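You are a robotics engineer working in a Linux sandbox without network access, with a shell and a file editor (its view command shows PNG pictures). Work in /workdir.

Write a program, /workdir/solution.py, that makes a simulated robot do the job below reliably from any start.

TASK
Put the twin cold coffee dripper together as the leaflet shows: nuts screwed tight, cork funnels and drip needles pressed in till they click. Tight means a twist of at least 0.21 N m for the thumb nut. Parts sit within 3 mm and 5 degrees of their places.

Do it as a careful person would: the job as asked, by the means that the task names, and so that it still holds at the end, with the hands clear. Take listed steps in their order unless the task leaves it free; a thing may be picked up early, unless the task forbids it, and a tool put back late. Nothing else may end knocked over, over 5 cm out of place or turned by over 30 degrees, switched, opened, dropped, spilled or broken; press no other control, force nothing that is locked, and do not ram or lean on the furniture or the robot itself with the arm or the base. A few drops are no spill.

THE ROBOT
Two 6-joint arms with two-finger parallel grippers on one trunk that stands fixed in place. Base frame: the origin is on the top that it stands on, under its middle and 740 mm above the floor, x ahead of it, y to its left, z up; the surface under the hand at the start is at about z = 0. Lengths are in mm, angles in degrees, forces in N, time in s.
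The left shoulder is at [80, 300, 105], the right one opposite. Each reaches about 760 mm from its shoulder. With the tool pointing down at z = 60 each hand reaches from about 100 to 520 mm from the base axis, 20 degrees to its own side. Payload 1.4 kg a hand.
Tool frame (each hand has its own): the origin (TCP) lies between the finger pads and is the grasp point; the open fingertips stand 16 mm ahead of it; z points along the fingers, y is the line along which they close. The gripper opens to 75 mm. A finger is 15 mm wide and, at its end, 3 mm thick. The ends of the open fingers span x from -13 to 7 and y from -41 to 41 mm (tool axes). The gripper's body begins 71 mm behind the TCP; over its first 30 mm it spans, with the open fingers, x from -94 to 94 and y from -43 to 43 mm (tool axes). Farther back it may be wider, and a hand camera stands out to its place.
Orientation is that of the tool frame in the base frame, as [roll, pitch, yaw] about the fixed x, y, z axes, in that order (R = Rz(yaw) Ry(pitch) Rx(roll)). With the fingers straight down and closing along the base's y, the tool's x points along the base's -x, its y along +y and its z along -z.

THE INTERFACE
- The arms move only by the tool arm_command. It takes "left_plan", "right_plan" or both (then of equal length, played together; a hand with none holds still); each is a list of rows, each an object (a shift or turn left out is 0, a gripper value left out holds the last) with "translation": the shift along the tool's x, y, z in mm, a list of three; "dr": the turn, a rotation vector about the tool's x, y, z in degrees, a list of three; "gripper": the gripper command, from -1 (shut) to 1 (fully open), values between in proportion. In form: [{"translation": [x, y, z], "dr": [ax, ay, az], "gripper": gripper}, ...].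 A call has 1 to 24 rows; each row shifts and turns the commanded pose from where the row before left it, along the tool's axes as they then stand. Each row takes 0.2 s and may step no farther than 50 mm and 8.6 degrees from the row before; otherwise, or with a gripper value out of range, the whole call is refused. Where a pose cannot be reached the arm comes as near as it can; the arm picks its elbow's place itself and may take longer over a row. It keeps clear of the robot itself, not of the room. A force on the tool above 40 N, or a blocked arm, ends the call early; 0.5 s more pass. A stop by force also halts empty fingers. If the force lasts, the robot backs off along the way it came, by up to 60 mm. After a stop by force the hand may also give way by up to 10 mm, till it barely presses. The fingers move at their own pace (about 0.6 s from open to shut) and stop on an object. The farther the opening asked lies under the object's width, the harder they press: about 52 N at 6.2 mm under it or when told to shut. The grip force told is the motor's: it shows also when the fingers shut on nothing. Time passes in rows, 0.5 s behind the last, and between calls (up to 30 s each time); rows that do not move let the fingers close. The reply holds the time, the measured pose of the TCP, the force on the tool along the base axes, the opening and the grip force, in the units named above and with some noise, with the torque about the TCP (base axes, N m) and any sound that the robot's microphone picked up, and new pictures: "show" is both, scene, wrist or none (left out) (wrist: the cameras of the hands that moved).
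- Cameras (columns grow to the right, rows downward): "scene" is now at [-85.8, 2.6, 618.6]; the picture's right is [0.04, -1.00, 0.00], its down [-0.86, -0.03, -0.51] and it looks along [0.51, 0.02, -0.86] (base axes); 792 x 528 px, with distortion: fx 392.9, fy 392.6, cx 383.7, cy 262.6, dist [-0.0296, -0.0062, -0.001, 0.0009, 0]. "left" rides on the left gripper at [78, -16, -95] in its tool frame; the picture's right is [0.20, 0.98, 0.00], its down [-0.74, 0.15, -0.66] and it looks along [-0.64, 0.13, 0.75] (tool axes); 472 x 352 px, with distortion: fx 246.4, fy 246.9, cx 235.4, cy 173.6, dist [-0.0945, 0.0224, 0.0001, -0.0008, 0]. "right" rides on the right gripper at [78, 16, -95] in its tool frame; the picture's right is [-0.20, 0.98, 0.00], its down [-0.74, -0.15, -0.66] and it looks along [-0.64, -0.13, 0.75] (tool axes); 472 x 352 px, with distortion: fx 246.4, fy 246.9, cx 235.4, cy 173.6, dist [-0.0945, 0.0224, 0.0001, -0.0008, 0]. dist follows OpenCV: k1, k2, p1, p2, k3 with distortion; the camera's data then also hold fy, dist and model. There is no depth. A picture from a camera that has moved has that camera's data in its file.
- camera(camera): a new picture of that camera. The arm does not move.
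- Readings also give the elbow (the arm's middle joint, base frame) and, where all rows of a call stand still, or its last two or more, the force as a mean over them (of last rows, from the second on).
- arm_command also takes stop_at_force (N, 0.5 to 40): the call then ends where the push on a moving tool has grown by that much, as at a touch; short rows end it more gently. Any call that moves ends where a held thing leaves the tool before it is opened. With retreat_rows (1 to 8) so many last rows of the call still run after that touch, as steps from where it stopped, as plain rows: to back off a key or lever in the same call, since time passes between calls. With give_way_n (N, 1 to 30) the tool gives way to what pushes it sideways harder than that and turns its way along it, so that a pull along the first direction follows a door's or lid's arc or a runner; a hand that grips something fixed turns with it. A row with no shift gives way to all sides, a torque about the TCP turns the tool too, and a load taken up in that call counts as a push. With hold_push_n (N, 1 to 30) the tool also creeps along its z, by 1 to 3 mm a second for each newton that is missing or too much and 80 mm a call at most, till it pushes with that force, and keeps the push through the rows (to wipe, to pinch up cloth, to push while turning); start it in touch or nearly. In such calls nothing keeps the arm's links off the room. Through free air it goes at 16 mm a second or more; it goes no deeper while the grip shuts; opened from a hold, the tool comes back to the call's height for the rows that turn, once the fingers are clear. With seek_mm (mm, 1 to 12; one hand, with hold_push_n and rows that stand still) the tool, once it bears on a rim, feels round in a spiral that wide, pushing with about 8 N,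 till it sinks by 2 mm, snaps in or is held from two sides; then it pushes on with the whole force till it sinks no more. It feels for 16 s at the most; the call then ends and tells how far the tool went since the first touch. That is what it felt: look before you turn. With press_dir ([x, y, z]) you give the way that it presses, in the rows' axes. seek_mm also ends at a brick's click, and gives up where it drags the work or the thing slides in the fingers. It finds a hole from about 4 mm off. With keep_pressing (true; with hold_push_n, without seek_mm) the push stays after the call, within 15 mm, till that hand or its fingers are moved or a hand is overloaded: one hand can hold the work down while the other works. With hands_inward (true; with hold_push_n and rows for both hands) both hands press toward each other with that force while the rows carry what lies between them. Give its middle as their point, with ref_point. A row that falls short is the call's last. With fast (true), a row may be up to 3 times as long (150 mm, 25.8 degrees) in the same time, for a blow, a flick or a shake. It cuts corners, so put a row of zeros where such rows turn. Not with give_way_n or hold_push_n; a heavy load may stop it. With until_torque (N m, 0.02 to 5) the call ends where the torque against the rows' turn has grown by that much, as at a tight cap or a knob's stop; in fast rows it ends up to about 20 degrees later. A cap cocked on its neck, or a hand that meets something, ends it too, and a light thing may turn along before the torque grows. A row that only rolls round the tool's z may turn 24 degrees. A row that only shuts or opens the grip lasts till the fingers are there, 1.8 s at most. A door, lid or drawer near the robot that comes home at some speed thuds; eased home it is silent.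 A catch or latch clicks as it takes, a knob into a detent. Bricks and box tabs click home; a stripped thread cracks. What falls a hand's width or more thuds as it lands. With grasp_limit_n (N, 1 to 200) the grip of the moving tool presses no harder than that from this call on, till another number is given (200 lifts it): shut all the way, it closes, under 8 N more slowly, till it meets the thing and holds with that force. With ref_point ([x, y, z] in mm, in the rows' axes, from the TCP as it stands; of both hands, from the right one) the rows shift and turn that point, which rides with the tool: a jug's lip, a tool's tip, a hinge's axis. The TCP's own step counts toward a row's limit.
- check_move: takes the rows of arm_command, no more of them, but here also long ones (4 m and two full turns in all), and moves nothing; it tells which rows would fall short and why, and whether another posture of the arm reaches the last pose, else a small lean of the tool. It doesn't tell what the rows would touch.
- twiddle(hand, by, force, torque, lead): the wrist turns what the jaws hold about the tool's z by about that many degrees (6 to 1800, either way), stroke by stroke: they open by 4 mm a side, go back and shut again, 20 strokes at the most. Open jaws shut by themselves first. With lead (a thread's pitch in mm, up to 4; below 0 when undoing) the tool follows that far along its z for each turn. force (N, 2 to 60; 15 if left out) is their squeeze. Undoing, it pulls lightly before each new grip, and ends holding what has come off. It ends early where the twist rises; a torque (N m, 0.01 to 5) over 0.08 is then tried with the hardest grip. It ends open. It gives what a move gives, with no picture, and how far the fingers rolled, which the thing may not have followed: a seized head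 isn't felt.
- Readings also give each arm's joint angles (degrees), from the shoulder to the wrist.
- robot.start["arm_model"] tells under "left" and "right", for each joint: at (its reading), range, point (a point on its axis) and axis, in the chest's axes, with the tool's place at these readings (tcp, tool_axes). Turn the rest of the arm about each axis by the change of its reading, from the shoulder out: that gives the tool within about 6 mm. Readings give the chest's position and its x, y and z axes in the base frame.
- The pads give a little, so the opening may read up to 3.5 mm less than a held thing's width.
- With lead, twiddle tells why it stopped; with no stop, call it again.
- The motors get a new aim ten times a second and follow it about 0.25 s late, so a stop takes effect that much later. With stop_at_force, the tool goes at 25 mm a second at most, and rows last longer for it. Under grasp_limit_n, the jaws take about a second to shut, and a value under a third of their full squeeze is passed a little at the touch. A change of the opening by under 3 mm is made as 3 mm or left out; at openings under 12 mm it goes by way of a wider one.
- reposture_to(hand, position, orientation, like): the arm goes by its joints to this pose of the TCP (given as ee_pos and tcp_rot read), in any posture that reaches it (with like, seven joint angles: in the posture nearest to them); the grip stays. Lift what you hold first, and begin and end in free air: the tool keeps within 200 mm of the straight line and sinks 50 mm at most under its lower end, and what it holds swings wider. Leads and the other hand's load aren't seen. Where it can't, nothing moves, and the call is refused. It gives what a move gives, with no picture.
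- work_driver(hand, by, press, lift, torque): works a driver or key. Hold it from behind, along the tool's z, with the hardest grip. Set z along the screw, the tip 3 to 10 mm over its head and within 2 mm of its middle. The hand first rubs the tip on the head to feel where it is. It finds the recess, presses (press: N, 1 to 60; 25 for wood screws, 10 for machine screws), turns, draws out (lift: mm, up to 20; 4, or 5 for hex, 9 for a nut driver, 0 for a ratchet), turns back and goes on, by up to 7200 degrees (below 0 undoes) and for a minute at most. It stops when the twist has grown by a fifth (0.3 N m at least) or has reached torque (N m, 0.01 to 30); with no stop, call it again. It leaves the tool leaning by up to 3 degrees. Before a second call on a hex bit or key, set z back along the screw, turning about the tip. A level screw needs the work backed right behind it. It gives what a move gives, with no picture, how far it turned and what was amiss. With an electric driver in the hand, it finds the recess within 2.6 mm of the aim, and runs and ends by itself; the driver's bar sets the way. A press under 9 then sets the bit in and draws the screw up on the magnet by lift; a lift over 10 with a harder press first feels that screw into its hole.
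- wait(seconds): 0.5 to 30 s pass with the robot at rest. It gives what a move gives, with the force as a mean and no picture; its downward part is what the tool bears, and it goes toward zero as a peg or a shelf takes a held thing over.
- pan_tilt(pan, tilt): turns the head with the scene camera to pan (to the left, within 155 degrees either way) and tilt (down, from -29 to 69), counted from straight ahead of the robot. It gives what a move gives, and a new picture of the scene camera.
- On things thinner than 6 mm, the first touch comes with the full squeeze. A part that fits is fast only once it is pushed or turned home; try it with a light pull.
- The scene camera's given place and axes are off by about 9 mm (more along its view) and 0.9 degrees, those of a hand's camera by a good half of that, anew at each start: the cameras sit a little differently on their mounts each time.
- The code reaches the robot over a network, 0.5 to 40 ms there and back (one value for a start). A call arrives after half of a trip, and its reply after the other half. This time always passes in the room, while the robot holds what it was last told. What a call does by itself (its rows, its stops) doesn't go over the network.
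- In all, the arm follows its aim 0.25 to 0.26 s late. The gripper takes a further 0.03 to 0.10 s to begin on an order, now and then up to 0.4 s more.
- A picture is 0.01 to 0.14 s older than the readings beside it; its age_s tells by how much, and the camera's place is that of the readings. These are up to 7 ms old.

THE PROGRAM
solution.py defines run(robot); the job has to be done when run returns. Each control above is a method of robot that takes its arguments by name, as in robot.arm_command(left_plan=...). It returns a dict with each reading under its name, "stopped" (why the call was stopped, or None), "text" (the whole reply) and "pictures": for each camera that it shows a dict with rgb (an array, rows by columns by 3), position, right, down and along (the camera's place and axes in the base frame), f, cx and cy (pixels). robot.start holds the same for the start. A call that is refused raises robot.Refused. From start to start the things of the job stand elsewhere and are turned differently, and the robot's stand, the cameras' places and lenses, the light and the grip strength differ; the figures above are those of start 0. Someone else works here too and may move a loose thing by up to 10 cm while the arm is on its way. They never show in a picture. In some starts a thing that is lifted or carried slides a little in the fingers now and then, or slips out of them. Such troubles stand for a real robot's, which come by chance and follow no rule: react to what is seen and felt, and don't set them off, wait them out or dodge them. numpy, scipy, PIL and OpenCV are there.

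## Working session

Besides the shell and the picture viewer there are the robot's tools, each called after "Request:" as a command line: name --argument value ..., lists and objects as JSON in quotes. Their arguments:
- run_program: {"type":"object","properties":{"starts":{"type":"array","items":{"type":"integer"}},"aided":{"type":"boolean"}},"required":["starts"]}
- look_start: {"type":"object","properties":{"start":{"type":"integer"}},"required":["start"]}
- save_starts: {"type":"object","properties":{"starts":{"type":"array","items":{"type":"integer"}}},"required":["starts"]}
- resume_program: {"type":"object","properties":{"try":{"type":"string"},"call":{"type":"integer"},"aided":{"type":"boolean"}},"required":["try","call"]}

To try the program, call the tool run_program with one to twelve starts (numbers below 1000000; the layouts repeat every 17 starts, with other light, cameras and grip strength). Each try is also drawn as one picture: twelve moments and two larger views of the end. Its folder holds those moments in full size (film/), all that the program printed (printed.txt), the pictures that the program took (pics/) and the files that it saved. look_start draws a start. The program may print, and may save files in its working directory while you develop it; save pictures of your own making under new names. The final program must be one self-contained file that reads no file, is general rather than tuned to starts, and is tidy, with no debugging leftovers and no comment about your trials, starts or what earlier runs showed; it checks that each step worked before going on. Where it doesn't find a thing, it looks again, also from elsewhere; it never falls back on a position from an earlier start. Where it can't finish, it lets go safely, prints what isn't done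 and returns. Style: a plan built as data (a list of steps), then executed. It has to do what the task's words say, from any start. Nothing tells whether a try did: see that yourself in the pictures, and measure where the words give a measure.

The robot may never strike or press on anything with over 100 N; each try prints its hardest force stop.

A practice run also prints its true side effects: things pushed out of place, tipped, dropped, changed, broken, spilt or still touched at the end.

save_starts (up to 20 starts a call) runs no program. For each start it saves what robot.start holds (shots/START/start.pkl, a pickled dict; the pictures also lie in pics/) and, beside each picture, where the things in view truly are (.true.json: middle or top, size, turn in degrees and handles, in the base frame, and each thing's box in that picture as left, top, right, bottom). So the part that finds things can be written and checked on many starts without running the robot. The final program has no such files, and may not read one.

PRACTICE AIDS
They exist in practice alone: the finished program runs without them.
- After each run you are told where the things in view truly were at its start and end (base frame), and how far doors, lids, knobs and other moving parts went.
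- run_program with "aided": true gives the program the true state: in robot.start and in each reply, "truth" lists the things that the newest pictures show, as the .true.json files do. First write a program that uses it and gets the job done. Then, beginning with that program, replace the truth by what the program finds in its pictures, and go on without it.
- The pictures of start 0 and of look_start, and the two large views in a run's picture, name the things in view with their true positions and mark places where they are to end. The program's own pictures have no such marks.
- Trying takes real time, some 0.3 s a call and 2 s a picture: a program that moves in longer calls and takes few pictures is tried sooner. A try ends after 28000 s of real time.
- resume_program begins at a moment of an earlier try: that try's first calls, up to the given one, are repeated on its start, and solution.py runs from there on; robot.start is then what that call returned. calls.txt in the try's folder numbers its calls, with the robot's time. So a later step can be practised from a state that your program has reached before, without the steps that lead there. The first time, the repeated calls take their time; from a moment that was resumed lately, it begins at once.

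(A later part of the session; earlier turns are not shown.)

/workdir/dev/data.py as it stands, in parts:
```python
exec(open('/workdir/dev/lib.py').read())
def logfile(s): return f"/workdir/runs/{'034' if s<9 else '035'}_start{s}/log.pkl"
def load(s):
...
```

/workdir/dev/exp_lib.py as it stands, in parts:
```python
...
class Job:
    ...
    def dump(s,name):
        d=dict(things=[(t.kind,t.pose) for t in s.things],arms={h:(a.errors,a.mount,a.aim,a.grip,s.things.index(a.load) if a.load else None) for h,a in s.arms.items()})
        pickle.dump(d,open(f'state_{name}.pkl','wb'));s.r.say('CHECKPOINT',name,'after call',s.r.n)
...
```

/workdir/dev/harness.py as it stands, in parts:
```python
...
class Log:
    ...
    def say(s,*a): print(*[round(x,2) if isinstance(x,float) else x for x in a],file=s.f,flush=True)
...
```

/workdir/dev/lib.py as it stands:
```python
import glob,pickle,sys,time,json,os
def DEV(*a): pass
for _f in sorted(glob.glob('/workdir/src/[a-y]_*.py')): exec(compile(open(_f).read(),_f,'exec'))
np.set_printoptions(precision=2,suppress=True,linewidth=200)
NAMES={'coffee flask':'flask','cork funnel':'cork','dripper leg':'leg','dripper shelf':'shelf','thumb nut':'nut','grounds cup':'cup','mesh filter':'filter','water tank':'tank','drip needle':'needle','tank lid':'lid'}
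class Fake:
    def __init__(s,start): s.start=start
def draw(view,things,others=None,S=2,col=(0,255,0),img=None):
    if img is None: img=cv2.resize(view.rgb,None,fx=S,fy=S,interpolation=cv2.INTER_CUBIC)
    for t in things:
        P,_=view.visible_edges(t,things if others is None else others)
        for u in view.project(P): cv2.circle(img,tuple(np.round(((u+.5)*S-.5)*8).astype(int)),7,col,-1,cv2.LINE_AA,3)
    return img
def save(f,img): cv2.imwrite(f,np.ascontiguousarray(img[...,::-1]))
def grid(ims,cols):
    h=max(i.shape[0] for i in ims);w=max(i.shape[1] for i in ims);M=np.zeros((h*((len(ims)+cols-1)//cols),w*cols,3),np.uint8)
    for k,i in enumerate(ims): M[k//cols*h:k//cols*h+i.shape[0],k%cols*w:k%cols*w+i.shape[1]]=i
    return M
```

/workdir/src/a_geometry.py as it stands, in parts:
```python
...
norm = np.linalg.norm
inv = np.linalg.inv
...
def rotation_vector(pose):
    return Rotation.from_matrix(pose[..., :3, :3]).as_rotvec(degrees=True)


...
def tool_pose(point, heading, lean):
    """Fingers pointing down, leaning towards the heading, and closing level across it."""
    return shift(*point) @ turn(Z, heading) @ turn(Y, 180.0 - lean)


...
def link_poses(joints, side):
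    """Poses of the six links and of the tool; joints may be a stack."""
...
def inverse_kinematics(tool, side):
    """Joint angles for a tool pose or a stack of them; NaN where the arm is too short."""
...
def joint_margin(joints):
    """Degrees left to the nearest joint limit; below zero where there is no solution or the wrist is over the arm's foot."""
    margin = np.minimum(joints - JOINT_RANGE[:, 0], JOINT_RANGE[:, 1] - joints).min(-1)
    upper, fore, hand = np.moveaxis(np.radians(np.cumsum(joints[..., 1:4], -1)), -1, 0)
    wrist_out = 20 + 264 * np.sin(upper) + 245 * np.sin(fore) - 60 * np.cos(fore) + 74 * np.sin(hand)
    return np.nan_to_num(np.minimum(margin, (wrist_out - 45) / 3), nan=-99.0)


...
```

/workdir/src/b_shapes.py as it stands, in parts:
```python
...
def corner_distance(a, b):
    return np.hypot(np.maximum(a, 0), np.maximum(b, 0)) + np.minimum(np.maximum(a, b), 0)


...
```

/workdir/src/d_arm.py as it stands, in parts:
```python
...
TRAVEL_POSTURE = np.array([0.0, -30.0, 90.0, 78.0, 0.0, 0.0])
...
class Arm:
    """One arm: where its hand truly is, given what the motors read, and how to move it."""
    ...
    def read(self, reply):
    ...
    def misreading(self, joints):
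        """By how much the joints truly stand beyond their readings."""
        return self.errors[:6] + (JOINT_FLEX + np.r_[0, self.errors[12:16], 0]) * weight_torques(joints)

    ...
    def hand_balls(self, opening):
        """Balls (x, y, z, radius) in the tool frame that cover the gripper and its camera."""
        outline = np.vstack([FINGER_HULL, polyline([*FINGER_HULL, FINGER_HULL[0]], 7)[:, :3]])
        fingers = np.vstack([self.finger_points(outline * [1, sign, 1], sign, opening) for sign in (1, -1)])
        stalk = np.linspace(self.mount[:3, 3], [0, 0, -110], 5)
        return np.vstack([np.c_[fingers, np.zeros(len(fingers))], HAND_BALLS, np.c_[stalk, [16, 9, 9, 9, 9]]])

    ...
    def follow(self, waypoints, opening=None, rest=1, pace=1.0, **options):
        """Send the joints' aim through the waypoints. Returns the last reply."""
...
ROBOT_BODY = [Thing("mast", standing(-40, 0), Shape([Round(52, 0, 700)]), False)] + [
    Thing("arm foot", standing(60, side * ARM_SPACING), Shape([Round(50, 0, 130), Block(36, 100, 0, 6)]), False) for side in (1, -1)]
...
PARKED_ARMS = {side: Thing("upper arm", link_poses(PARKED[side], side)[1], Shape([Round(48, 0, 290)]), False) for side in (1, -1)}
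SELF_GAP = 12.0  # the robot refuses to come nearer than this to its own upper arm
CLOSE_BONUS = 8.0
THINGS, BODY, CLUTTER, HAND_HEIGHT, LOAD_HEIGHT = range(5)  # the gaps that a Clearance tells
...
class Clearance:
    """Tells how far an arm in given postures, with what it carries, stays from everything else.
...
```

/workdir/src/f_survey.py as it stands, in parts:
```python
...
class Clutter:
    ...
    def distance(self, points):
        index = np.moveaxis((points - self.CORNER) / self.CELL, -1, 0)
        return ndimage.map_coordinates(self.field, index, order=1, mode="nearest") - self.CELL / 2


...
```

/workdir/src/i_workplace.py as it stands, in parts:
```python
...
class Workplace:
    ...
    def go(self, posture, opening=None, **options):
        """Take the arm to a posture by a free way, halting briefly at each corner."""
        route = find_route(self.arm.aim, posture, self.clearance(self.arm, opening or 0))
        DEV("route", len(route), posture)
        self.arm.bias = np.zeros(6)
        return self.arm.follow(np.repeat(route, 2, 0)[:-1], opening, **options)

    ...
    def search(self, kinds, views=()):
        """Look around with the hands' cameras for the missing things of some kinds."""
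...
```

```bash
cd /workdir
cat > dev/sum.py <<'EOF'
import sys,glob,re
for f in sorted(glob.glob(f'/workdir/runs/{sys.argv[1]}*/log.txt'),key=lambda f:int(re.search(r'start(\d+)',f)[1])):
    L=open(f).read().splitlines();print('==',f.split('/')[-2],L[-1]);step='survey';cnt={}
    for l in L:
        if l.startswith('STEP'): step=' '.join(l.split()[1:-4]).replace('the ','')
        elif l.startswith(('TROUBLE','lost','stage ','CRASH','  REFUSED','NOTE')): print('   ',step,'|',l[:170])
        elif l.startswith('goal'): cnt[step]=cnt.get(step,0)+1
        elif l.startswith('  #') and 'heard' in l and 'snap' not in l: print('   ',step,'|',l[:150])
    many={k.rsplit(' ',1)[0]:v for k,v in cnt.items() if v>(2 if any(x in k for x in('tank','needle','lid')) else 1)}
    if many: print('    pecks',many)
EOF
python3 dev/sum.py 039
```

```text
== 039_start0 END sim 316.6 real 543 cpu 26
    fit right cork state_71.pkl | TROUBLE fit the right cork the cork did not click
    fit right cork state_97.pkl | TROUBLE fit the right cork the cork did not click
    fit right cork state_113.pkl | TROUBLE fit the right cork the cork did not click
    fit right cork state_132.pkl | TROUBLE fit the right cork the cork did not click
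    fit right cork state_148.pkl | TROUBLE fit the right cork the cork did not click
== 039_start1 END sim 1238.8 real 2337 cpu 65
    fit right needle state_462.pkl | TROUBLE fit the right needle the left arm was stopped: stopped in row 3 (left hand): the arm was blocked; the commanded pose is now the measured one
    fit right needle state_483.pkl | TROUBLE fit the right needle the needle does not go in
    fit right needle state_529.pkl | TROUBLE fit the right needle the left arm was stopped: stopped in row 3 (left hand): the arm was blocked; the commanded pose is now the measured one
    fit right needle state_567.pkl | TROUBLE fit the right needle the left arm was stopped: stopped in row 3 (left hand): the arm was blocked; the commanded pose is now the measured one
    fit right needle state_587.pkl | TROUBLE fit the right needle the needle does not go in
    pecks {'fit right leg': 3, 'fit shelf': 2, 'fit right needle': 8}
== 039_start2 END sim 300.0 real 417 cpu 33
    fit left cork state_77.pkl | TROUBLE fit the left cork the left arm was stopped: out of reach
    fit left cork state_87.pkl | TROUBLE fit the left cork the left arm was stopped: out of reach
    fit left cork state_93.pkl | TROUBLE fit the left cork the left arm was stopped: out of reach
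    fit left cork state_99.pkl | TROUBLE fit the left cork the left arm was stopped: out of reach
    fit left cork state_106.pkl | TROUBLE fit the left cork the left arm was stopped: out of reach
== 039_start3 END sim 1013.1 real 1744 cpu 61
    fit left cork state_51.pkl | lost cork [193.25 479.42   0.  ]
    fit right nut state_210.pkl | TROUBLE fit the right nut the left arm was stopped: out of reach
    fit right cup state_296.pkl | lost cup [539.33 655.53   0.  ]
    pecks {'fit right lid': 5}
== 039_start4 END sim 895.7 real 978 cpu 108
    fit left flask state_21.pkl |   #33 arm_command left t=110.1 real=3.1 rows=12 F=[-0.4, 1.5, 0.0] w=0.0 {'stopped': 'stopped in row 4 (left hand): the held thing left the tool; the 
    fit left flask state_21.pkl | TROUBLE fit the left flask the left arm was stopped: stopped in row 4 (left hand): the held thing left the tool; the commanded pose is now the measured one
    fit left flask state_21.pkl | lost flask [288.09 251.   132.47]
    fit right flask state_50.pkl | TROUBLE fit the right flask no flask is to be found
    fit right flask state_89.pkl | TROUBLE fit the right flask no flask is to be found
    fit right flask state_124.pkl | TROUBLE fit the right flask no flask is to be found
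    fit right flask state_156.pkl | TROUBLE fit the right flask no flask is to be found
    fit right flask state_189.pkl | TROUBLE fit the right flask no flask is to be found
== 039_start5 END sim 198.7 real 288 cpu 24
    fit left flask state_21.pkl | lost flask [130.68 467.56   0.  ]
    fit left cork state_54.pkl | TROUBLE fit the left cork the left arm was stopped: out of reach
    fit left cork state_60.pkl | TROUBLE fit the left cork the left arm was stopped: out of reach
    fit left cork state_66.pkl | TROUBLE fit the left cork the left arm was stopped: out of reach
    fit left cork state_72.pkl | TROUBLE fit the left cork the left arm was stopped: out of reach
    fit left cork state_78.pkl | TROUBLE fit the left cork the left arm was stopped: out of reach
== 039_start6 END sim 1037.5 real 1866 cpu 57
    tighten left nut state_231.pkl | TROUBLE tighten the left nut the right arm was stopped: out of reach
    pecks {'fit left leg': 7, 'fit right leg': 4}
== 039_start7 END sim 1264.7 real 2274 cpu 81
    fit left leg state_101.pkl | TROUBLE fit the left leg the leg does not go in
    fit right nut state_368.pkl | stage [ 340. -100.    0.] 36.25
    fit right lid state_640.pkl | stage [ 400. -100.    0.] 31.22
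    pecks {'fit left leg': 4, 'fit right leg': 6, 'fit shelf': 7, 'fit right nut': 2}
```

```bash
cd /workdir; sed -n '/state_54.pkl/,/state_60.pkl/p' runs/039_start5/log.txt | cut -c1-330; echo; sed -n '/state_77.pkl/,/state_87.pkl/p' runs/039_start2/log.txt | cut -c1-330;  head -c 1500 runs/039_start5/calls.txt
```

```text
STEP fit the left cork state_54.pkl sim 146.6 real 225
take cork [78.07 66.49  0.  ] left 57.14 10.0 -80.0
route 2 [-86.45 -12.18 114.81  66.89  -2.42   0.46]
  #55 arm_command left t=150.5 real=4.9 rows=14 F=[0.6, -1.8, 1.0] w=75.0 
review cork [78.07 66.49  0.  ] [-0.09 -1.12 -0.  ] 0.62
   pic v026_approach.jpg
  #56 arm_command left t=152.7 real=3.5 rows=8 F=[0.3, 0.8, 0.6] w=75.0 
review cork [77.98 65.38  0.  ] [ 1.16 -0.28  0.  ] 0.51
pinpoint [-0.61  1.25  1.46 -0.  ]
   pic v027_look.jpg
   truth cork [275.0, 566.0, 8.0] [0.0, 16.0] tilt 0 yaw -76.0 | believed-true [-196.47 -499.66] 1.5 tilt 0.0
  #57 arm_command left t=153.5 real=0.8 rows=3 F=[0.0, 0.0, 0.1] w=75.0 {'left hand out of reach, approached as far as the arm can': "row 1 (row 1: the arm would meet the robot's body; short by 5.0 mm and 0.0 degrees)"}
TROUBLE fit the left cork the left arm was stopped: out of reach
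  #58 reposture_to left t=154.2 real=0.8 rows=0 F=[-0.9, -0.1, -0.4] w=75.0 
  #59 arm_command left t=155.6 real=1.1 rows=4 F=[0.7, -1.0, -0.4] w=75.0 
  #60 arm_command left t=157.5 real=2.6 rows=7 F=[0.0, 0.5, -0.9] w=75.0 
STEP fit the left cork state_60.pkl sim 157.5 real 238

STEP fit the left cork state_77.pkl sim 222.1 real 318
route 3 [-135.   20.   55.   75.    0.    0.]
  #78 arm_command right t=227.8 real=6.4 rows=24 F=[0.8, 0.7, -0.7] w=74.7 
  #79 arm_command right t=230.5 real=3.0 rows=11 F=[3.5, 2.6, -3.8] w=74.7 
take cork [  87.52 -150.81   -0.  ] left 53.52 10.0 -80.0
route 2 [-84.93  38.77  51.59  80.56   1.03  -4.77]
  #80 arm_command left t=236.0 real=6.0 rows=24 F=[-1.3, -0.1, -1.6] w=75.0 
  #81 arm_command left t=239.9 real=5.2 rows=17 F=[-0.8, 5.0, -1.1] w=75.0 
review cork [  87.52 -150.81   -0.  ] [ 0.87 -3.12 -0.  ] 0.61
   pic v034_approach.jpg
  #82 arm_command left t=242.1 real=3.0 rows=8 F=[0.7, -0.1, 1.3] w=75.0 
review cork [  88.38 -153.93   -0.  ] [ 1.03 -0.55  0.  ] 0.51
pinpoint [-0.58  1.14  1.51 -0.  ]
   pic v035_look.jpg
   truth cork [166.0, 247.0, 8.0] [0.0, 16.0] tilt 0 yaw -10.0 | believed-true [ -77.18 -400.34] 1.5 tilt 0.0
  #83 arm_command left t=243.3 real=1.2 rows=3 F=[0.3, -0.7, 2.2] w=75.0 
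  #84 arm_command left t=244.0 real=1.3 rows=1 F=[0.0, 0.0, 1.7] w=75.0 {'left hand out of reach, approached as far as the arm can': "row 1 (row 1: the arm would meet the robot's body; short by 7.0 mm and 1.0 degrees)"}
TROUBLE fit the left cork the left arm was stopped: out of reach
  #85 reposture_to left t=244.8 real=0.6 rows=0 F=[0.7, 0.4, 0.3] w=75.0 
  #86 arm_command left t=246.1 real=1.3 rows=4 F=[0.0, 0.4, 0.3] w=75.0 
  #87 arm_command left t=248.4 real=2.8 rows=9 F=[0.0, 2.4, -2.3] w=75.0 
STEP fit the left cork state_87.pkl sim 248.4 real 349
1 1.0 s reposture_to
2 6.3 s arm_command
3 7.0 s arm_command
4 8.0 s reposture_to
5 13.3 s arm_command
6 14.8 s arm_command
7 15.9 s pan_tilt
8 17.4 s pan_tilt
9 19.2 s pan_tilt
10 29.3 s arm_command
11 34.8 s arm_command
12 40.1 s arm_command
13 45.9 s arm_command
14 48.6 s arm_command
15 53.2 s arm_command
16 59.1 s arm_command
17 63.0 s arm_command
18 68.4 s arm_command
19 71.4 s arm_command
20 77.2 s arm_command
21 78.3 s arm_command
22 88.1 s arm_command
23 90.0 s arm_command
24 92.3 s arm_command
25 94.3 s arm_command
26 96.3 s arm_command
27 98.6 s arm_command
28 100.0 s arm_command
29 100.7 s arm_command
30 102.6 s arm_command
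31 105.4 s arm_command
32 108.3 s arm_command
33 110.6 s arm_command
34 112.3 s arm_command
35 113.7 s arm_command
36 115.0 s arm_command
37 115.7 s arm_command
38 117.2 s arm_command
39 119.6 s arm_command
40 123.0 s arm_command
41 125.4 s arm_command
42 126.7 s arm_command
43 127.4 s arm_command
44 128.1 s arm_command
45 129.8 s arm_command
46 132.6 s arm_command
47 135.5 s arm_command
48 137.7 s arm_command
49 139.4 s arm_command
50 140.7 s arm_command
51 142.0 s arm_command
52 142.8 s arm_command
53 144.3 s arm_command
54 146.6 s arm_command
55 150.5 s arm_command
56 152.7 s arm_command
57 153.5 s arm_command
58 154.2 s reposture_to
59 155.6 s arm_command
60 157.5 s arm_command
61 158.8 s arm_command
62 161.0 s arm_command
63 161.9 s arm_command
64 162.6 s reposture_to
65 163.9 s arm_command
66 165.8 s arm_command
67 167.1 s arm_command
68 1
```

```bash
cd /workdir; grep -h "out of reach," runs/039_*/log.txt | cut -c1-260 | sed 's/.*approached as far as the arm can//' | sort | uniq -c; grep -B8 "TROUBLE fit the right nut" runs/039_start3/log.txt | cut -c1-250;  grep -B8 "TROUBLE tighten" runs/039_start6/log.txt | cut -c1-250; python3 - <<'EOF'
import pickle
s=pickle.load(open('/workdir/shots/0/start.pkl','rb'))
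print(s.keys())
EOF
```

```text
      1 ': "row 1 (row 1: the arm can't take that pose from this posture; short by 0.0 mm and 3.0 degrees)"}
      3 ': "row 1 (row 1: the arm would meet the robot's body; short by 5.0 mm and 0.0 degrees)"}
      2 ': "row 1 (row 1: the arm would meet the robot's body; short by 6.0 mm and 0.0 degrees)"}
      1 ': "row 1 (row 1: the arm would meet the robot's body; short by 6.0 mm and 1.0 degrees)"}
      1 ': "row 1 (row 1: the arm would meet the robot's body; short by 7.0 mm and 0.0 degrees)"}
      1 ': "row 1 (row 1: the arm would meet the robot's body; short by 7.0 mm and 1.0 degrees)"}
      1 ': "row 2 (row 2: the arm would meet the robot's body; short by 7.0 mm and 0.0 degrees)"}
      2 ': "row 2 (row 2: the arm would meet the robot's body; short by 8.0 mm and 0.0 degrees)"}
   pic v078_approach.jpg
  #212 arm_command left t=461.0 real=2.2 rows=8 F=[1.5, 0.7, 0.3] w=46.0 
review nut [123.31 427.51   0.  ] [0.03 0.56 0.  ] 0.75
pinpoint [ 0.58 -1.4   1.36  0.  ]
   pic v079_look.jpg
   truth nut [123.0, 422.0, 8.0] [0.0, 16.0] tilt 0 yaw -67.0 | believed-true [0.93 4.67] 1.4 tilt 0.0
  #213 arm_command left t=462.3 real=1.4 rows=3 F=[-1.2, -0.1, 1.3] w=46.0 
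  #214 arm_command left t=463.0 real=0.7 rows=1 F=[-0.1, 0.7, 2.0] w=46.0 {'left hand out of reach, approached as far as the arm can': "row 1 (row 1: the arm would meet the robot's body; short by 5.0 mm and 0.0 degrees)"}
TROUBLE fit the right nut the left arm was stopped: out of reach
  #270 arm_command right t=511.3 real=6.1 rows=9 F=[-1.9, -0.8, -1.2] w=39.7 
  #271 arm_command right t=513.4 real=6.3 rows=7 F=[2.9, 1.9, 2.0] w=26.4 
twist 2140.0 -0.02 [-0.06  0.38 -0.53  0.48  0.5   0.19] [0.04, 0.07, 0.05]
  #272 arm_command right t=514.7 real=4.2 rows=4 F=[-1.4, -2.5, -2.5] w=26.4 
twist 2186.0 0.28 [ 0.04  0.84 -1.21  1.5   0.78  1.86] [0.1, -0.1, 0.28]
  #273 arm_command right t=515.7 real=2.9 rows=2 F=[-2.7, -4.6, -0.3] w=26.4 
twist 2198.0 0.46 [-0.07  1.03 -1.48  1.95  0.6   2.93] [0.19, -0.2, 0.6]
  #274 arm_command right t=517.0 real=2.8 rows=4 F=[-0.6, 0.0, 0.2] w=46.2 {'right hand out of reach, approached as far as the arm can': "row 1 (row 1: the arm can't take that pose from this posture; short by 0.0 mm and 3.0 degrees)"}
TROUBLE tighten the left nut the right arm was stopped: out of reach
dict_keys(['stopped', 'text', 'clock', 'left_ee_pos', 'left_tcp_rot', 'left_contact_force', 'left_moment', 'left_grip_width', 'left_gripper_force', 'left_joint angles', 'left_elbow', 'right_ee_pos', 'right_tcp_rot', 'right_contact_force', 'right_moment', 'right_grip_width', 'right_gripper_force', 'right_joint angles', 'right_elbow', 'chest position', 'chest axes', 'head pan, tilt', 'pictures', 'arm_model'])
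```

View /workdir/runs/039_start5/film.png

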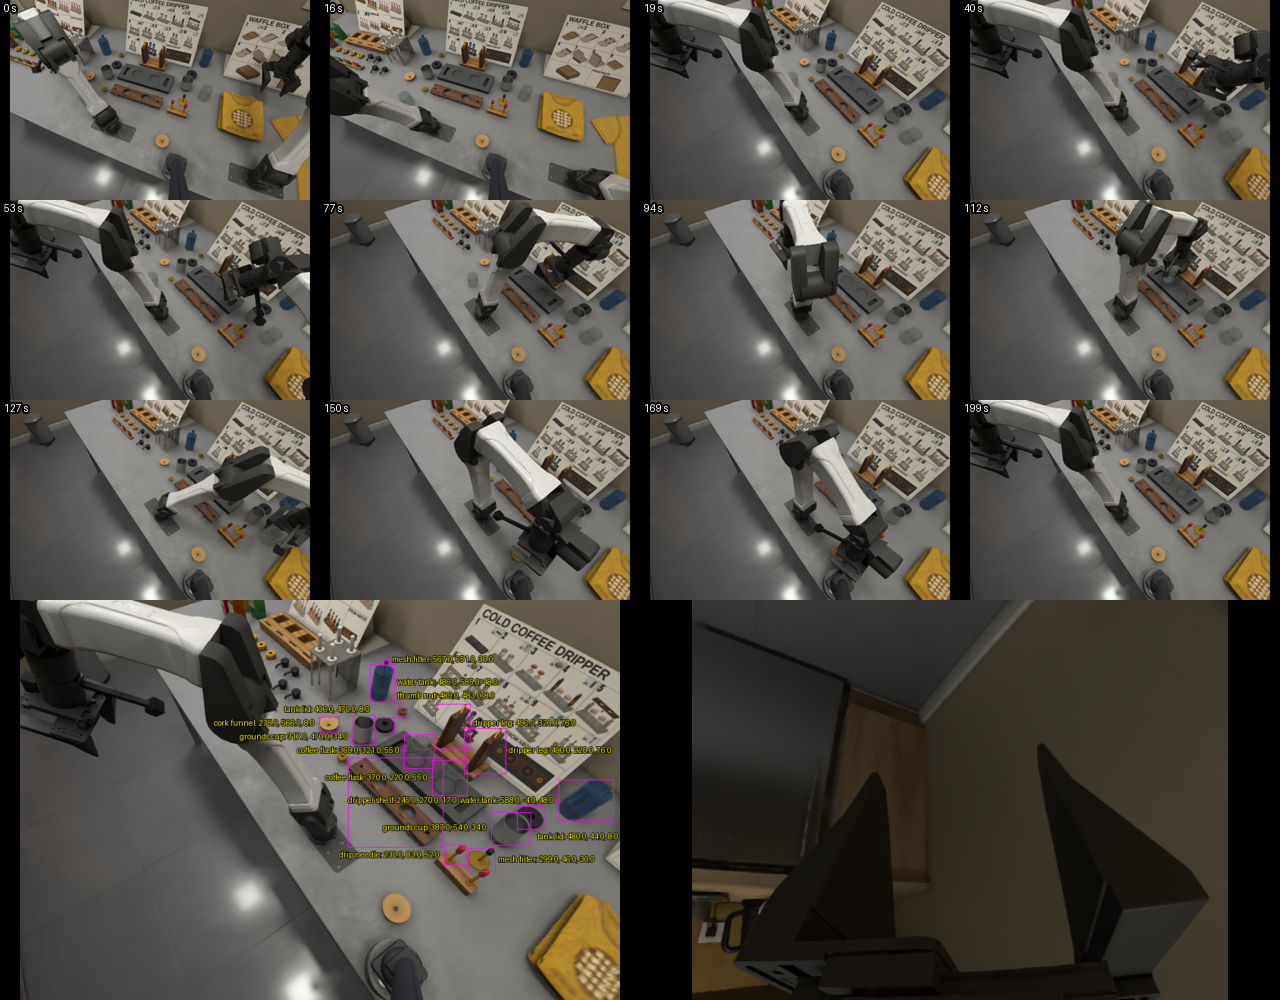

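```bash
cd /workdir; cat > dev/x2.py <<'EOF'
import re
arm=job.arm;LOG.say('arm',arm.name)
job.go(np.r_[-40*arm.side,TRAVEL_POSTURE[1:]])
arm.follow([arm.aim],opening=75,rest=3)
P0=link_poses(arm.aim,arm.side)[-1]
def probe(x,y,lean,z=-10):
    hd=np.degrees(np.arctan2(y-arm.side*300,x-60))
    q=inverse_kinematics(np.array([tool_pose((x,y,h),hd,lean) for h in (120,60,z)]),arm.side)
    if joint_margin(q).min()<0: return 'nan'
    qs=np.vstack([np.linspace(arm.aim,q[0],8),q[1:]]);P=link_poses(qs,arm.side)[-1];st=inv(P[:-1])@P[1:]
    rows=[{"translation":s[:3,3].tolist(),"dr":w.tolist()} for s,w in zip(st,rotation_vector(st))]
    o=LOG.r.check_move(**{arm.name+'_plan':rows});t=o['text']
    m=re.findall(r'row (\d+): ([^;]*); short by ([\d.]+) mm',t)
    return [(a,b[-12:],c) for a,b,c in m] or t[:40]
for y in (60,-100,480,560):
    for x in (60,90,110,130,150,170,200,260):
        LOG.say('X',x,y*arm.side,probe(x,y*arm.side,10))
for x,y in ((200,300),(230,300),(180,400),(160,200),(300,0),(400,300)): LOG.say('X',x,y*arm.side,probe(x,y*arm.side,0))
EOF
echo "{'resume':'039_start5/state_54.pkl','exp':'x2.py'}" > dev/conf.txt
```

```text
(no output)
```

Request:
resume_program --try "039_start5" --call 54

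```text
start 5: the program ran to its end; ended at 150 s after 40 calls; force stops 0; side effects: none; picture: runs/040_start5/film.png
truly, at the start (base frame, mm): dripper shelf middle [245.0, 270.0, 17.0], turned -90.0 degrees; dripper leg middle [490.0, 320.0, 76.0], turned -90.0 degrees; coffee flask middle [131.0, 473.0, 36.0], turned -120.0 degrees; grounds cup middle [317.0, 470.0, 34.0], turned 31.0 degrees; mesh filter middle [567.0, 651.0, 30.0], turned -126.0 degrees; water tank middle [486.0, 585.0, 48.0], turned -97.0 degrees; tank lid middle [406.0, 470.0, 8.0], turned -89.0 degrees; dripper leg middle [490.0, 220.0, 76.0], turned -90.0 degrees; coffee flask middle [359.0, -44.0, 36.0], turned 30.0 degrees; grounds cup middle [387.0, 54.0, 34.0], turned 128.0 degrees; mesh filter middle [299.0, 46.0, 30.0], turned -25.0 degrees; water tank middle [588.0, -4.0, 48.0], turned -177.0 degrees; tank lid middle [480.0, 44.0, 8.0], turned 106.0 degrees; cork funnel middle [275.0, 566.0, 8.0], turned -76.0 degrees; thumb nut middle [489.0, 483.0, 8.0], turned 27.0 degrees; drip needle middle [230.0, 83.0, 52.0], turned 90.0 degrees
truly, at the end (base frame, mm): dripper shelf middle [245.0, 270.0, 17.0], turned -90.0 degrees; dripper leg middle [490.0, 320.0, 76.0], turned -90.0 degrees; coffee flask middle [369.0, 321.0, 55.0], turned -175.0 degrees; grounds cup middle [317.0, 470.0, 34.0], turned 31.0 degrees; mesh filter middle [567.0, 651.0, 30.0], turned -126.0 degrees; water tank middle [486.0, 585.0, 48.0], turned -97.0 degrees; tank lid middle [406.0, 470.0, 8.0], turned -89.0 degrees; dripper leg middle [490.0, 220.0, 76.0], turned -90.0 degrees; coffee flask middle [370.0, 220.0, 55.0], turned 21.0 degrees; grounds cup middle [387.0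, 54.0, 34.0], turned 128.0 degrees; mesh filter middle [299.0, 46.0, 30.0], turned -25.0 degrees; water tank middle [588.0, -4.0, 48.0], turned -177.0 degrees; tank lid middle [480.0, 44.0, 8.0], turned 106.0 degrees; cork funnel middle [275.0, 566.0, 8.0], turned -76.0 degrees; thumb nut middle [489.0, 483.0, 8.0], turned 27.0 degrees; drip needle middle [230.0, 83.0, 52.0], turned 90.0 degrees
```

```bash
cd /workdir; grep -v '^  #' runs/040_start5/log.txt | cut -c1-150
```

```text
arm left
route 1 [-40. -30.  90.  78.   0.   0.]
X 60 60 [('8', "robot's body", '39.0')]
X 90 60 [('9', "robot's body", '39.0')]
X 110 60 every row is in reach
X 130 60 every row is in reach
X 150 60 every row is in reach
X 170 60 every row is in reach
X 200 60 every row is in reach
X 260 60 every row is in reach
X 60 -100 [('9', "robot's body", '21.0')]
X 90 -100 every row is in reach
X 110 -100 every row is in reach
X 130 -100 every row is in reach
X 150 -100 every row is in reach
X 170 -100 every row is in reach
X 200 -100 every row is in reach
X 260 -100 every row is in reach
X 60 480 [('9', "robot's body", '51.0')]
X 90 480 [('9', "robot's body", '45.0')]
X 110 480 [('9', "robot's body", '20.0')]
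X 130 480 every row is in reach
X 150 480 every row is in reach
X 170 480 every row is in reach
X 200 480 every row is in reach
X 260 480 every row is in reach
X 60 560 every row is in reach
X 90 560 every row is in reach
X 110 560 every row is in reach
X 130 560 every row is in reach
X 150 560 every row is in reach
X 170 560 every row is in reach
X 200 560 every row is in reach
X 260 560 every row is in reach
X 200 300 [('8', "robot's body", '9.0')]
X 230 300 every row is in reach
X 180 400 [('9', "robot's body", '56.0')]
X 160 200 [('8', "robot's body", '8.0')]
X 300 0 every row is in reach
X 400 300 every row is in reach
END sim 149.7 real 10 cpu 1
```

```bash
cd /workdir; cat > dev/x2.py <<'EOF'
import re
arm=job.arm;LOG.say('arm',arm.name)
job.go(np.r_[-40*arm.side,TRAVEL_POSTURE[1:]])
arm.follow([arm.aim],opening=75,rest=3)
rng=np.random.default_rng(1);out=[]
cl=Clearance(arm,[],job.world.clutter,75)
while len(out)<900:
    x,y=rng.uniform(40,260),rng.uniform(-330,560);lean=rng.uniform(-10,50)
    hd=np.degrees(np.arctan2(y-arm.side*300,x-60))+rng.uniform(-110,110)*rng.uniform()
    hs=np.arange(160,-1,-16.)
    q=inverse_kinematics(np.array([tool_pose((x,y,h),hd,lean) for h in hs]),arm.side)
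    ok=joint_margin(q)>1
    if not ok[-5:].all(): continue
    q=q[np.flatnonzero(~ok).max()+1 if (~ok).any() else 0:]
    g=cl(q-arm.misreading(q)*0)[:,BODY]
    if g[0]<15 or g.min()>45: continue
    qs=np.vstack([arm.aim,np.linspace(np.r_[q[0,0],TRAVEL_POSTURE[1:]],q[0],5),q[1:]]);qs=np.vstack([np.linspace(qs[0],qs[1],4),qs[2:]]);P=link_poses(qs,arm.side)[-1];st=inv(P[:-1])@P[1:]
    rows=[{"translation":s[:3,3].tolist(),"dr":w.tolist()} for s,w in zip(st,rotation_vector(st))]
    try: t=LOG.r.check_move(**{arm.name+'_plan':rows})['text']
    except LOG.Refused as e: t='REF '+str(e)
    out.append((qs,t))
pickle.dump(out,open('probe.pkl','wb'))
EOF
```

```text
(no output)
```

Request:
resume_program --try "039_start5" --call 54

```text
start 5: the program ran to its end; ended at 172 s after 902 calls; force stops 0; side effects: none; picture: runs/041_start5/film.png
truly, at the start (base frame, mm): dripper shelf middle [245.0, 270.0, 17.0], turned -90.0 degrees; dripper leg middle [490.0, 320.0, 76.0], turned -90.0 degrees; coffee flask middle [131.0, 473.0, 36.0], turned -120.0 degrees; grounds cup middle [317.0, 470.0, 34.0], turned 31.0 degrees; mesh filter middle [567.0, 651.0, 30.0], turned -126.0 degrees; water tank middle [486.0, 585.0, 48.0], turned -97.0 degrees; tank lid middle [406.0, 470.0, 8.0], turned -89.0 degrees; dripper leg middle [490.0, 220.0, 76.0], turned -90.0 degrees; coffee flask middle [359.0, -44.0, 36.0], turned 30.0 degrees; grounds cup middle [387.0, 54.0, 34.0], turned 128.0 degrees; mesh filter middle [299.0, 46.0, 30.0], turned -25.0 degrees; water tank middle [588.0, -4.0, 48.0], turned -177.0 degrees; tank lid middle [480.0, 44.0, 8.0], turned 106.0 degrees; cork funnel middle [275.0, 566.0, 8.0], turned -76.0 degrees;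 thumb nut middle [489.0, 483.0, 8.0], turned 27.0 degrees; drip needle middle [230.0, 83.0, 52.0], turned 90.0 degrees
truly, at the end (base frame, mm): dripper shelf middle [245.0, 270.0, 17.0], turned -90.0 degrees; dripper leg middle [490.0, 320.0, 76.0], turned -90.0 degrees; coffee flask middle [369.0, 321.0, 55.0], turned -175.0 degrees; grounds cup middle [317.0, 470.0, 34.0], turned 31.0 degrees; mesh filter middle [567.0, 651.0, 30.0], turned -126.0 degrees; water tank middle [486.0, 585.0, 48.0], turned -97.0 degrees; tank lid middle [406.0, 470.0, 8.0], turned -89.0 degrees; dripper leg middle [490.0, 220.0, 76.0], turned -90.0 degrees; coffee flask middle [370.0, 220.0, 55.0], turned 21.0 degrees; grounds cup middle [387.0, 54.0, 34.0], turned 128.0 degrees; mesh filter middle [299.0, 46.0, 30.0], turned -25.0 degrees; water tank middle [588.0, -4.0, 48.0], turned -177.0 degrees; tank lid middle [480.0, 44.0, 8.0], turned 106.0 degrees; cork funnel middle [275.0, 566.0, 8.0], turned -76.0 degrees; thumb nut middle [489.0, 483.0, 8.0], turned 27.0 degrees; drip needle middle [230.0, 83.0, 52.0], turned 90.0 degrees
```

```bash
cd /workdir; export OMP_NUM_THREADS=1 OPENBLAS_NUM_THREADS=1; cat > dev/e9.py <<'EOF'
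exec(open('/workdir/dev/lib.py').read())
import re,collections
D=pickle.load(open('/workdir/runs/041_start5/probe.pkl','rb'))
st=pickle.load(open('/workdir/shots/0/start.pkl','rb'));arm=Arm(Fake(st),'left')
print(collections.Counter(re.sub(r'[\d.]+','N',t)[:90] for q,t in D).most_common(6))
B=[];OK=[]
for qs,t in D:
    if t.startswith('REF'): continue
    m=re.findall(r'row (\d+): ([^;]*); short by ([\d.]+) mm and ([\d.]+)',t)
    if not m: OK+=list(qs[8:]);continue
    r,why,mm,dg=m[0];r=int(r)
    if r<9: continue
    OK+=list(qs[8:r])
    if 'body' in why: f=np.clip(1-float(mm)/16,0,1);B.append(qs[r-1]+f*(qs[r]-qs[r-1]))
B=np.array(B);OK=np.array(OK);print(len(B),len(OK));pickle.dump((B,OK),open('/workdir/dev/body.pkl','wb'))
class NC:
    def near(s,p,r): return p[...,0]>1e9
hand=arm.hand_balls(75)
def parts(Q):
    L=link_poses(Q,1);P=hand[:,:3]@L[6][:,:3,:3].transpose(0,2,1)+L[6][:,None,:3,3]
    out=[];who=[]
    for th in ROBOT_BODY+[PARKED_ARMS[-1]]:
        d=th.distance(P)-hand[:,3];out.append(d.min(1));who.append(d.argmin(1))
    along,off=L[1][:,None,:3,2],P-L[1][:,None,:3,3];d=norm(off-along*np.clip((off*along).sum(-1,keepdims=True),0,264),axis=-1)-hand[:,3]-46-12
    out.append(d.min(1));who.append(d.argmin(1))
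    return np.array(out).T,np.array(who).T,P
g,w,P=parts(B);k=g.argmin(1);go,_,_=parts(OK)
for j,n in enumerate(['mast','own foot','other foot','other upper','own upper']):
    s=k==j;print(n,s.sum(),np.percentile(g[s,j],[0,10,50,90,100]) if s.any() else '', 'ok min',np.percentile(go[:,j],[0,.5,2]))
    for i in np.flatnonzero(s)[np.argsort(-g[s,j])][::max(1,s.sum()//10)]: print('    ',round(g[i,j]),hand[w[i,j]],P[i,w[i,j]].round())
EOF
python3 dev/e9.py
```

```text
[('every row is in reach', 508), ("left hand would fall short: row N, N, N, N, N (row N: the arm would meet the robot's body;", 84), ("left hand would fall short: row N (row N: the arm would meet the robot's body; short by N ", 78), ("left hand would fall short: row N, N, N, N (row N: the arm would meet the robot's body; sh", 56), ("left hand would fall short: row N, N, N (row N: the arm would meet the robot's body; short", 55), ("left hand would fall short: row N, N (row N: the arm would meet the robot's body; short by", 51)]
390 7193
mast 47 [13.44 16.63 29.72 42.58 56.37] ok min [ 8.64 14.65 25.06]
     56 [ 77.85 -16.15 -95.2   16.  ] [ 83. -21. 113.]
     45 [ 77.85 -16.15 -95.2   16.  ] [ 67. -36.  54.]
     40 [ 77.85 -16.15 -95.2   16.  ] [57. 47. 53.]
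     37 [  6.  -62.5 -74.    0. ] [44. 28. 71.]
     33 [-60.  -62.5 -64.    0. ] [ 43. -19.  74.]
     30 [-60.  -62.5 -64.    0. ] [41. 14. 96.]
     29 [-76. -26. -82.  21.] [ 59.  25. 139.]
     28 [  6.  -62.5 -74.    0. ] [28. 41. 81.]
     25 [  6.  -62.5 -74.    0. ] [ 33. -25.  80.]
     23 [-56.33 -62.5  -64.56   0.  ] [ 34.  -4. 129.]
     19 [-60.  -62.5 -64.    0. ] [ 30.  -7. 152.]
     15 [ 77.85 -16.15 -95.2   16.  ] [ 13. -63.  53.]
own foot 6 [12.56 20.91 35.64 44.6  47.34] ok min [-10.55   7.16  14.8 ]
     47 [ 77.85 -16.15 -95.2   16.  ] [ 74. 434.  59.]
     42 [ 77.85 -16.15 -95.2   16.  ] [ 90. 428.  57.]
     38 [ 77.85 -16.15 -95.2   16.  ] [ 95. 428.  53.]
     33 [ 77.85 -16.15 -95.2   16.  ] [106. 404.  54.]
     29 [ 77.85 -16.15 -95.2   16.  ] [ 11. 205.  49.]
     13 [ 77.85 -16.15 -95.2   16.  ] [  6. 187.  25.]
other foot 75 [ 2.18  8.76 23.22 40.56 52.7 ] ok min [ 2.18 11.69 24.85]
     53 [-48.3 -40.5 -32.7   0. ] [ 108. -164.   43.]
     41 [ 77.85 -16.15 -95.2   16.  ] [ 121. -212.   64.]
     34 [-20.2 -40.5  -0.8   0. ] [  52. -169.   20.]
     30 [ -8.5 -40.5  12.5   0. ] [  65. -170.    8.]
     27 [-10.84 -40.5    9.84   0.  ] [  44. -173.   11.]
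     25 [-24.89 -40.5   -6.11   0.  ] [ 107. -182.   19.]
     21 [-76. -26. -82.  21.] [  81. -210.  130.]
     17 [-76.  26. -82.  21.] [ 117. -233.  113.]
     14 [-76. -26. -82.  21.] [ 101. -233.  150.]
     11 [  5.53 -41.09  12.94   0.  ] [ 106. -200.   10.]
     7 [ -8.5 -40.5  12.5   0. ] [  67. -243.   73.]
other upper 0  ok min [18.87 34.16 51.01]
own upper 262 [-22.98 -15.12  -4.78  24.25  42.34] ok min [-20.3  -12.06  -5.36]
     42 [ 77.85 -16.15 -95.2   16.  ] [ 66. 172.  62.]
     24 [ 77.85 -16.15 -95.2   16.  ] [ 66. 410.  66.]
     15 [  2.33  62.5  -73.44   0.  ] [126. 355.  77.]
     4 [  6.   62.5 -52.    0. ] [ 52. 378. 125.]
     -1 [ 77.85 -16.15 -95.2   16.  ] [150. 283.  99.]
     -5 [  6.    62.5  -70.33   0.  ] [ 52. 366. 126.]
     -7 [ 77.85 -16.15 -95.2   16.  ] [112. 245. 142.]
     -9 [ 77.85 -16.15 -95.2   16.  ] [101. 233. 138.]
     -12 [ 77.85 -16.15 -95.2   16.  ] [128. 331. 128.]
     -15 [ 77.85 -16.15 -95.2   16.  ] [102. 341. 168.]
     -23 [ 77.85 -16.15 -95.2   16.  ] [ 95. 266. 145.]
```

```bash
cd /workdir; export OMP_NUM_THREADS=1 OPENBLAS_NUM_THREADS=1; cat > dev/e10.py <<'EOF'
exec(open('/workdir/dev/lib.py').read())
B,OK=pickle.load(open('/workdir/dev/body.pkl','rb'))
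st=pickle.load(open('/workdir/shots/0/start.pkl','rb'));arm=Arm(Fake(st),'left');hand=arm.hand_balls(75)
hand=np.vstack([hand[hand[:,3]==0][::3],hand[hand[:,3]>0]])
cam=(hand[:,3]==16)*1.;fing=(hand[:,3]==0)*1.
def pts(Q):
    L=link_poses(Q,1);P=hand[:,:3]@L[6][:,:3,:3].transpose(0,2,1)+L[6][:,None,:3,3]
    along,off=L[1][:,None,:3,2],P-L[1][:,None,:3,3];d=norm(off-along*np.clip((off*along).sum(-1,keepdims=True),0,264),axis=-1)
    return P.astype(np.float32),d.astype(np.float32)
def gap(p,Pd):
    P,d=Pd;mx,mr,cx,hx,hy,top,rd,ur,fr,ft=p;r=hand[:,3]
    m=np.hypot(P[...,0]-mx,P[...,1])-mr
    box=corner_distance(corner_distance(np.abs(P[...,0]-cx)-hx,np.abs(np.abs(P[...,1])-300)-hy),P[...,2]-top)-rd
    cyl=corner_distance(np.hypot(P[...,0]-60,np.abs(P[...,1])-300)-fr,P[...,2]-ft)
    return np.stack([(x-r).min(1) for x in (m,box,cyl,d-ur)],1)
PB=pts(B);PO=pts(OK);p0=np.array([-40,80,60,20,80,20,40,52,60,130.]);k=gap(p0,PO).min(1)<35;PO=PO[0][k],PO[1][k]
f=lambda p:np.r_[gap(p,PB).min(1),np.minimum(gap(p,PO).min(1),0),(p-p0)*.05]
p=least_squares(f,p0,loss='soft_l1',f_scale=5,diff_step=1e-2).x;print(p)
g=gap(p,PB);go=gap(p,PO)
for j in range(4): s=g.argmin(1)==j;print(j,s.sum(),np.percentile(g[s,j],[0,5,50,95,100]) if s.any() else '',np.percentile(go[:,j],[0,.5,2]))
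EOF
python3 dev/e10.py
```

```text
[-18.31  50.8   66.29  23.7   99.47  40.9   16.05  47.63  56.27 108.22]
0 44 [-6.89 -2.91 10.19 25.77 29.46] [-8.3  -2.94  4.25]
1 176 [-10.93  -7.38   2.03  11.83  18.5 ] [-9.01 -3.28  1.75]
2 7 [-4.09 -3.4   3.7   7.83  8.73] [-4.09  4.62 12.12]
3 163 [-12.6   -8.49   2.    11.91  14.13] [-9.93 -3.01  2.92]
```

```bash
cd /workdir; sed -n '/state_71.pkl/,/state_113.pkl/p' runs/039_start0/log.txt | cut -c1-200 | grep -v '   pic' | head -90
```

```text
STEP fit the right cork state_71.pkl sim 169.1 real 260
take cork [ 472.47 -267.7    -0.  ] right 54.57 10.0 -50.0
route 2 [ 4.74 28.49 67.99 76.2   7.07 47.71]
  #72 arm_command right t=173.5 real=4.3 rows=17 F=[-0.1, 0.0, 1.4] w=74.5 
review cork [ 472.47 -267.7    -0.  ] [ 2.59 -2.47 -0.  ] 0.88
  #73 arm_command right t=175.8 real=2.7 rows=8 F=[-0.6, 0.8, 0.9] w=74.5 
review cork [ 475.06 -270.17   -0.  ] [-0.33  0.21  0.  ] 0.81
pinpoint [ 0.4  -0.57 -0.77  0.  ]
   truth cork [370.0, 21.0, 92.0] [84.0, 100.0] tilt 0 yaw 124.0 | believed-true [ 105.13 -291.53] -84.8 tilt 0.0
  #74 arm_command right t=177.1 real=1.8 rows=3 F=[-0.2, 0.0, 2.5] w=74.5 
  #75 arm_command right t=177.8 real=0.8 rows=1 F=[2.5, 0.9, 1.8] w=74.5 
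  #76 arm_command right t=178.5 real=0.8 rows=1 F=[-1.5, -0.1, 0.2] w=74.5 
  #77 arm_command right t=179.3 real=0.8 rows=1 F=[-3.7, -0.2, -0.8] w=74.5 
  #78 arm_command right t=181.0 real=2.0 rows=5 F=[-0.7, -0.7, -0.5] w=53.1 
gripped 53.1 [ 0.51  0.67 -1.19 -0.15 -0.1   0.28]
  #79 arm_command right t=183.6 real=4.8 rows=10 F=[0.3, -0.2, -1.4] w=53.1 
inhand [-1.17 -0.12 -0.93 -0.08 -0.39  0.01] 0.77 [-1.46 -0.16 -0.98  0.03 -1.25 -0.01] 0.81
   truth cork [370.0, 21.0, 92.0] [84.0, 100.0] tilt 0 yaw 124.0 | believed-true [  94.7  -283.35] 9.8 tilt 1.4
bring 29.49 29.34
route 2 [35.88 23.31 70.25 74.83 -0.12 -0.13]
  #80 arm_command right t=187.3 real=6.7 rows=15 F=[0.1, 0.4, 1.2] w=53.1 
inhand [-0.35  0.36  0.08  0.08  0.93 -0.01] 0.11 [-2.41 -0.09  0.17 -0.08 -1.97  0.01] 0.7
   truth cork [370.0, 21.0, 92.0] [84.0, 100.0] tilt 0 yaw 124.0 | believed-true [   0.41 -102.54] 45.8 tilt 0.5
SLID [2.46 1.29 0.26]
  #81 arm_command right t=189.5 real=4.5 rows=8 F=[-0.2, 0.0, 0.7] w=53.1 
inhand [ 0.41 -0.05 -0.45 -0.01  0.18  0.  ] 0.8 [ 0.94 -0.01 -1.17  0.    0.69  0.  ] 0.79
   truth cork [370.0, 21.0, 92.0] [84.0, 100.0] tilt 0 yaw 124.0 | believed-true [  5.91 -98.9 ] 21.5 tilt 0.5
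locate [-0.72 -0.42 -0.87  0.44 -0.55  0.04] 0.9 {}
goal [0. 0. 0.] [-0.78 -0.6  -0.89  0.44 -0.55  0.04]
  #82 arm_command right t=191.4 real=2.9 rows=4 F=[4.9, 3.7, 2.0] w=53.1 
poise [ 1.44 -0.09 -1.36]
  #83 arm_command right t=192.8 real=2.5 rows=4 F=[2.9, 2.4, 0.7] w=53.1 
poise [ 0.64 -0.7  -2.76]
  #84 arm_command right t=194.1 real=2.0 rows=4 F=[2.9, 2.7, 1.2] w=53.1 
poise [ 0.43 -0.43 -0.47]
  #85 arm_command right t=195.2 real=1.7 rows=3 F=[2.8, 1.6, 0.4] w=53.1 
lower [ 0.36  0.49  5.2   0.2  -0.41 -0.04] 4 9
  #86 arm_command right t=196.0 real=1.7 rows=1 F=[1.0, 0.6, 12.0] w=53.1 
  #87 arm_command right t=197.1 real=2.6 rows=3 F=[-0.2, -1.4, 14.8] w=53.3 
press 19 [373.42 -77.48  84.51] 1.35
  #88 arm_command right t=198.3 real=3.8 rows=3 F=[-1.7, -0.6, 16.9] w=53.3 
press 19 [373.64 -77.37  84.21] 1.45
  #89 arm_command right t=199.4 real=2.9 rows=3 F=[-2.3, -1.0, 18.1] w=53.3 
press 19 [373.78 -77.42  83.82] 1.16
  #90 arm_command right t=200.6 real=3.3 rows=3 F=[0.1, -0.3, 21.9] w=53.3 
press 22 [373.68 -77.32  83.52] 1.16
  #91 arm_command right t=201.7 real=3.1 rows=3 F=[-0.8, -1.6, 23.0] w=53.3 
press 22 [373.61 -77.67  83.23] 0.86
  #92 arm_command right t=202.8 real=2.9 rows=3 F=[-0.9, 0.3, 24.9] w=53.3 
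press 26 [372.4  -78.17  81.45] 0.37
  #93 arm_command right t=204.0 real=3.0 rows=3 F=[-1.2, -0.4, 26.5] w=53.3 
press 26 [372.42 -78.25  80.57] 0.06
  #94 arm_command right t=205.1 real=2.9 rows=3 F=[0.2, -0.3, 28.3] w=53.3 
press 30 [372.23 -78.73  77.29] 0.42
  #95 reposture_to right t=206.0 real=2.2 rows=0 F=[-0.2, -0.6, 1.9] w=53.3 
TROUBLE fit the right cork the cork did not click
  #96 reposture_to right t=206.7 real=1.8 rows=0 F=[1.4, -0.1, 2.2] w=53.1 
  #97 arm_command right t=209.1 real=5.1 rows=9 F=[-2.5, -1.4, -1.4] w=53.1 
STEP fit the right cork state_97.pkl sim 209.1 real 335
bring 29.48 29.34
route 1 [35.86 25.17 67.64 77.57 -0.27 -0.14]
  #98 arm_command right t=210.3 real=3.3 rows=3 F=[-2.4, -2.0, -2.0] w=53.1 
inhand [ 0.36 -0.06 -0.4   0.01  0.15  0.  ] 0.76 [ 0.66 -0.03 -0.83  0.03  0.43 -0.  ] 0.75
   truth cork [370.0, 21.0, 92.0] [84.0, 100.0] tilt 0 yaw 124.0 | believed-true [  1.4  -99.67] 42.9 tilt 0.4
  #99 arm_command right t=212.5 real=4.4 rows=8 F=[1.1, 0.9, 1.3] w=53.1 
inhand [ 0.42 -0.06 -0.49  0.02  0.14 -0.  ] 0.81 [ 0.97 -0.02 -1.24  0.03  0.65 -0.  ] 0.81
   truth cork [370.0, 21.0, 92.0] [84.0, 100.0] tilt 0 yaw 124.0 | believed-true [  4.74 -98.56] 18.3 tilt 0.3
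locate [-0.09 -1.13 -0.88  0.44 -0.65 -0.12] 0.9 {}
goal [0. 0. 0.] [-0.05 -1.38 -0.89  0.44 -0.65 -0.12]
  #100 arm_command right t=214.3 real=2.7 rows=4 F=[2.1, 2.4, 0.4] w=53.1 
poise [-0.05  0.67 -2.16]
  #101 arm_command right t=215.2 real=2.1 rows=2 F=[2.9, 3.6, 3.2] w=53.1 
lower [ 0.41  0.37  4.63 -0.32  0.4  -0.09] 4 9
  #102 arm_command right t=216.0 real=1.5 rows=1 F=[-0.9, -0.3, 8.7] w=53.1 
  #103 arm_command right t=217.1 real=2.9 rows=3 F=[1.4, 0.1, 16.5] w=53.1 
press 19 [373.91 -77.74  84.45] 0.23
  #104 arm_command right t=218.3 real=2.6 rows=3 F=[0.1, -0.3, 17.2] w=53.1 
press 19 [374.1  -78.14  84.26] 0.23
  #105 arm_command right t=219.4 real=2.7 rows=3 F=[-1.9, -1.6, 18.7] w=53.1 
press 19 [373.97 -77.78  83.96] 0.15
  #106 arm_command right t=220.6 real=2.6 rows=3 F=[-1.4, -1.3, 20.5] w=53.1 
press 22 [373.94 -77.95  83.57] 0.05
  #107 arm_command right t=221.7 real=3.6 rows=3 F=[-1.6, -0.9, 20.5] w=53.1 
press 22 [373.87 -78.    83.28] 0.32
  #108 arm_command right t=222.8 real=2.9 rows=3 F=[-2.7, -0.9, 24.1] w=53.1 
press 26 [373.29 -77.97  82.59] 0.71
  #109 arm_command right t=224.0 real=2.8 rows=3 F=[-2.0, -1.5, 24.9] w=53.1 
press 26 [372.56 -78.39  80.82] 1.3
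  #110 arm_command right t=225.1 real=2.7 rows=3 F=[-1.6, -1.4, 26.7] w=53.3 
press 30 [372.61 -79.24  77.43] 1.5
```

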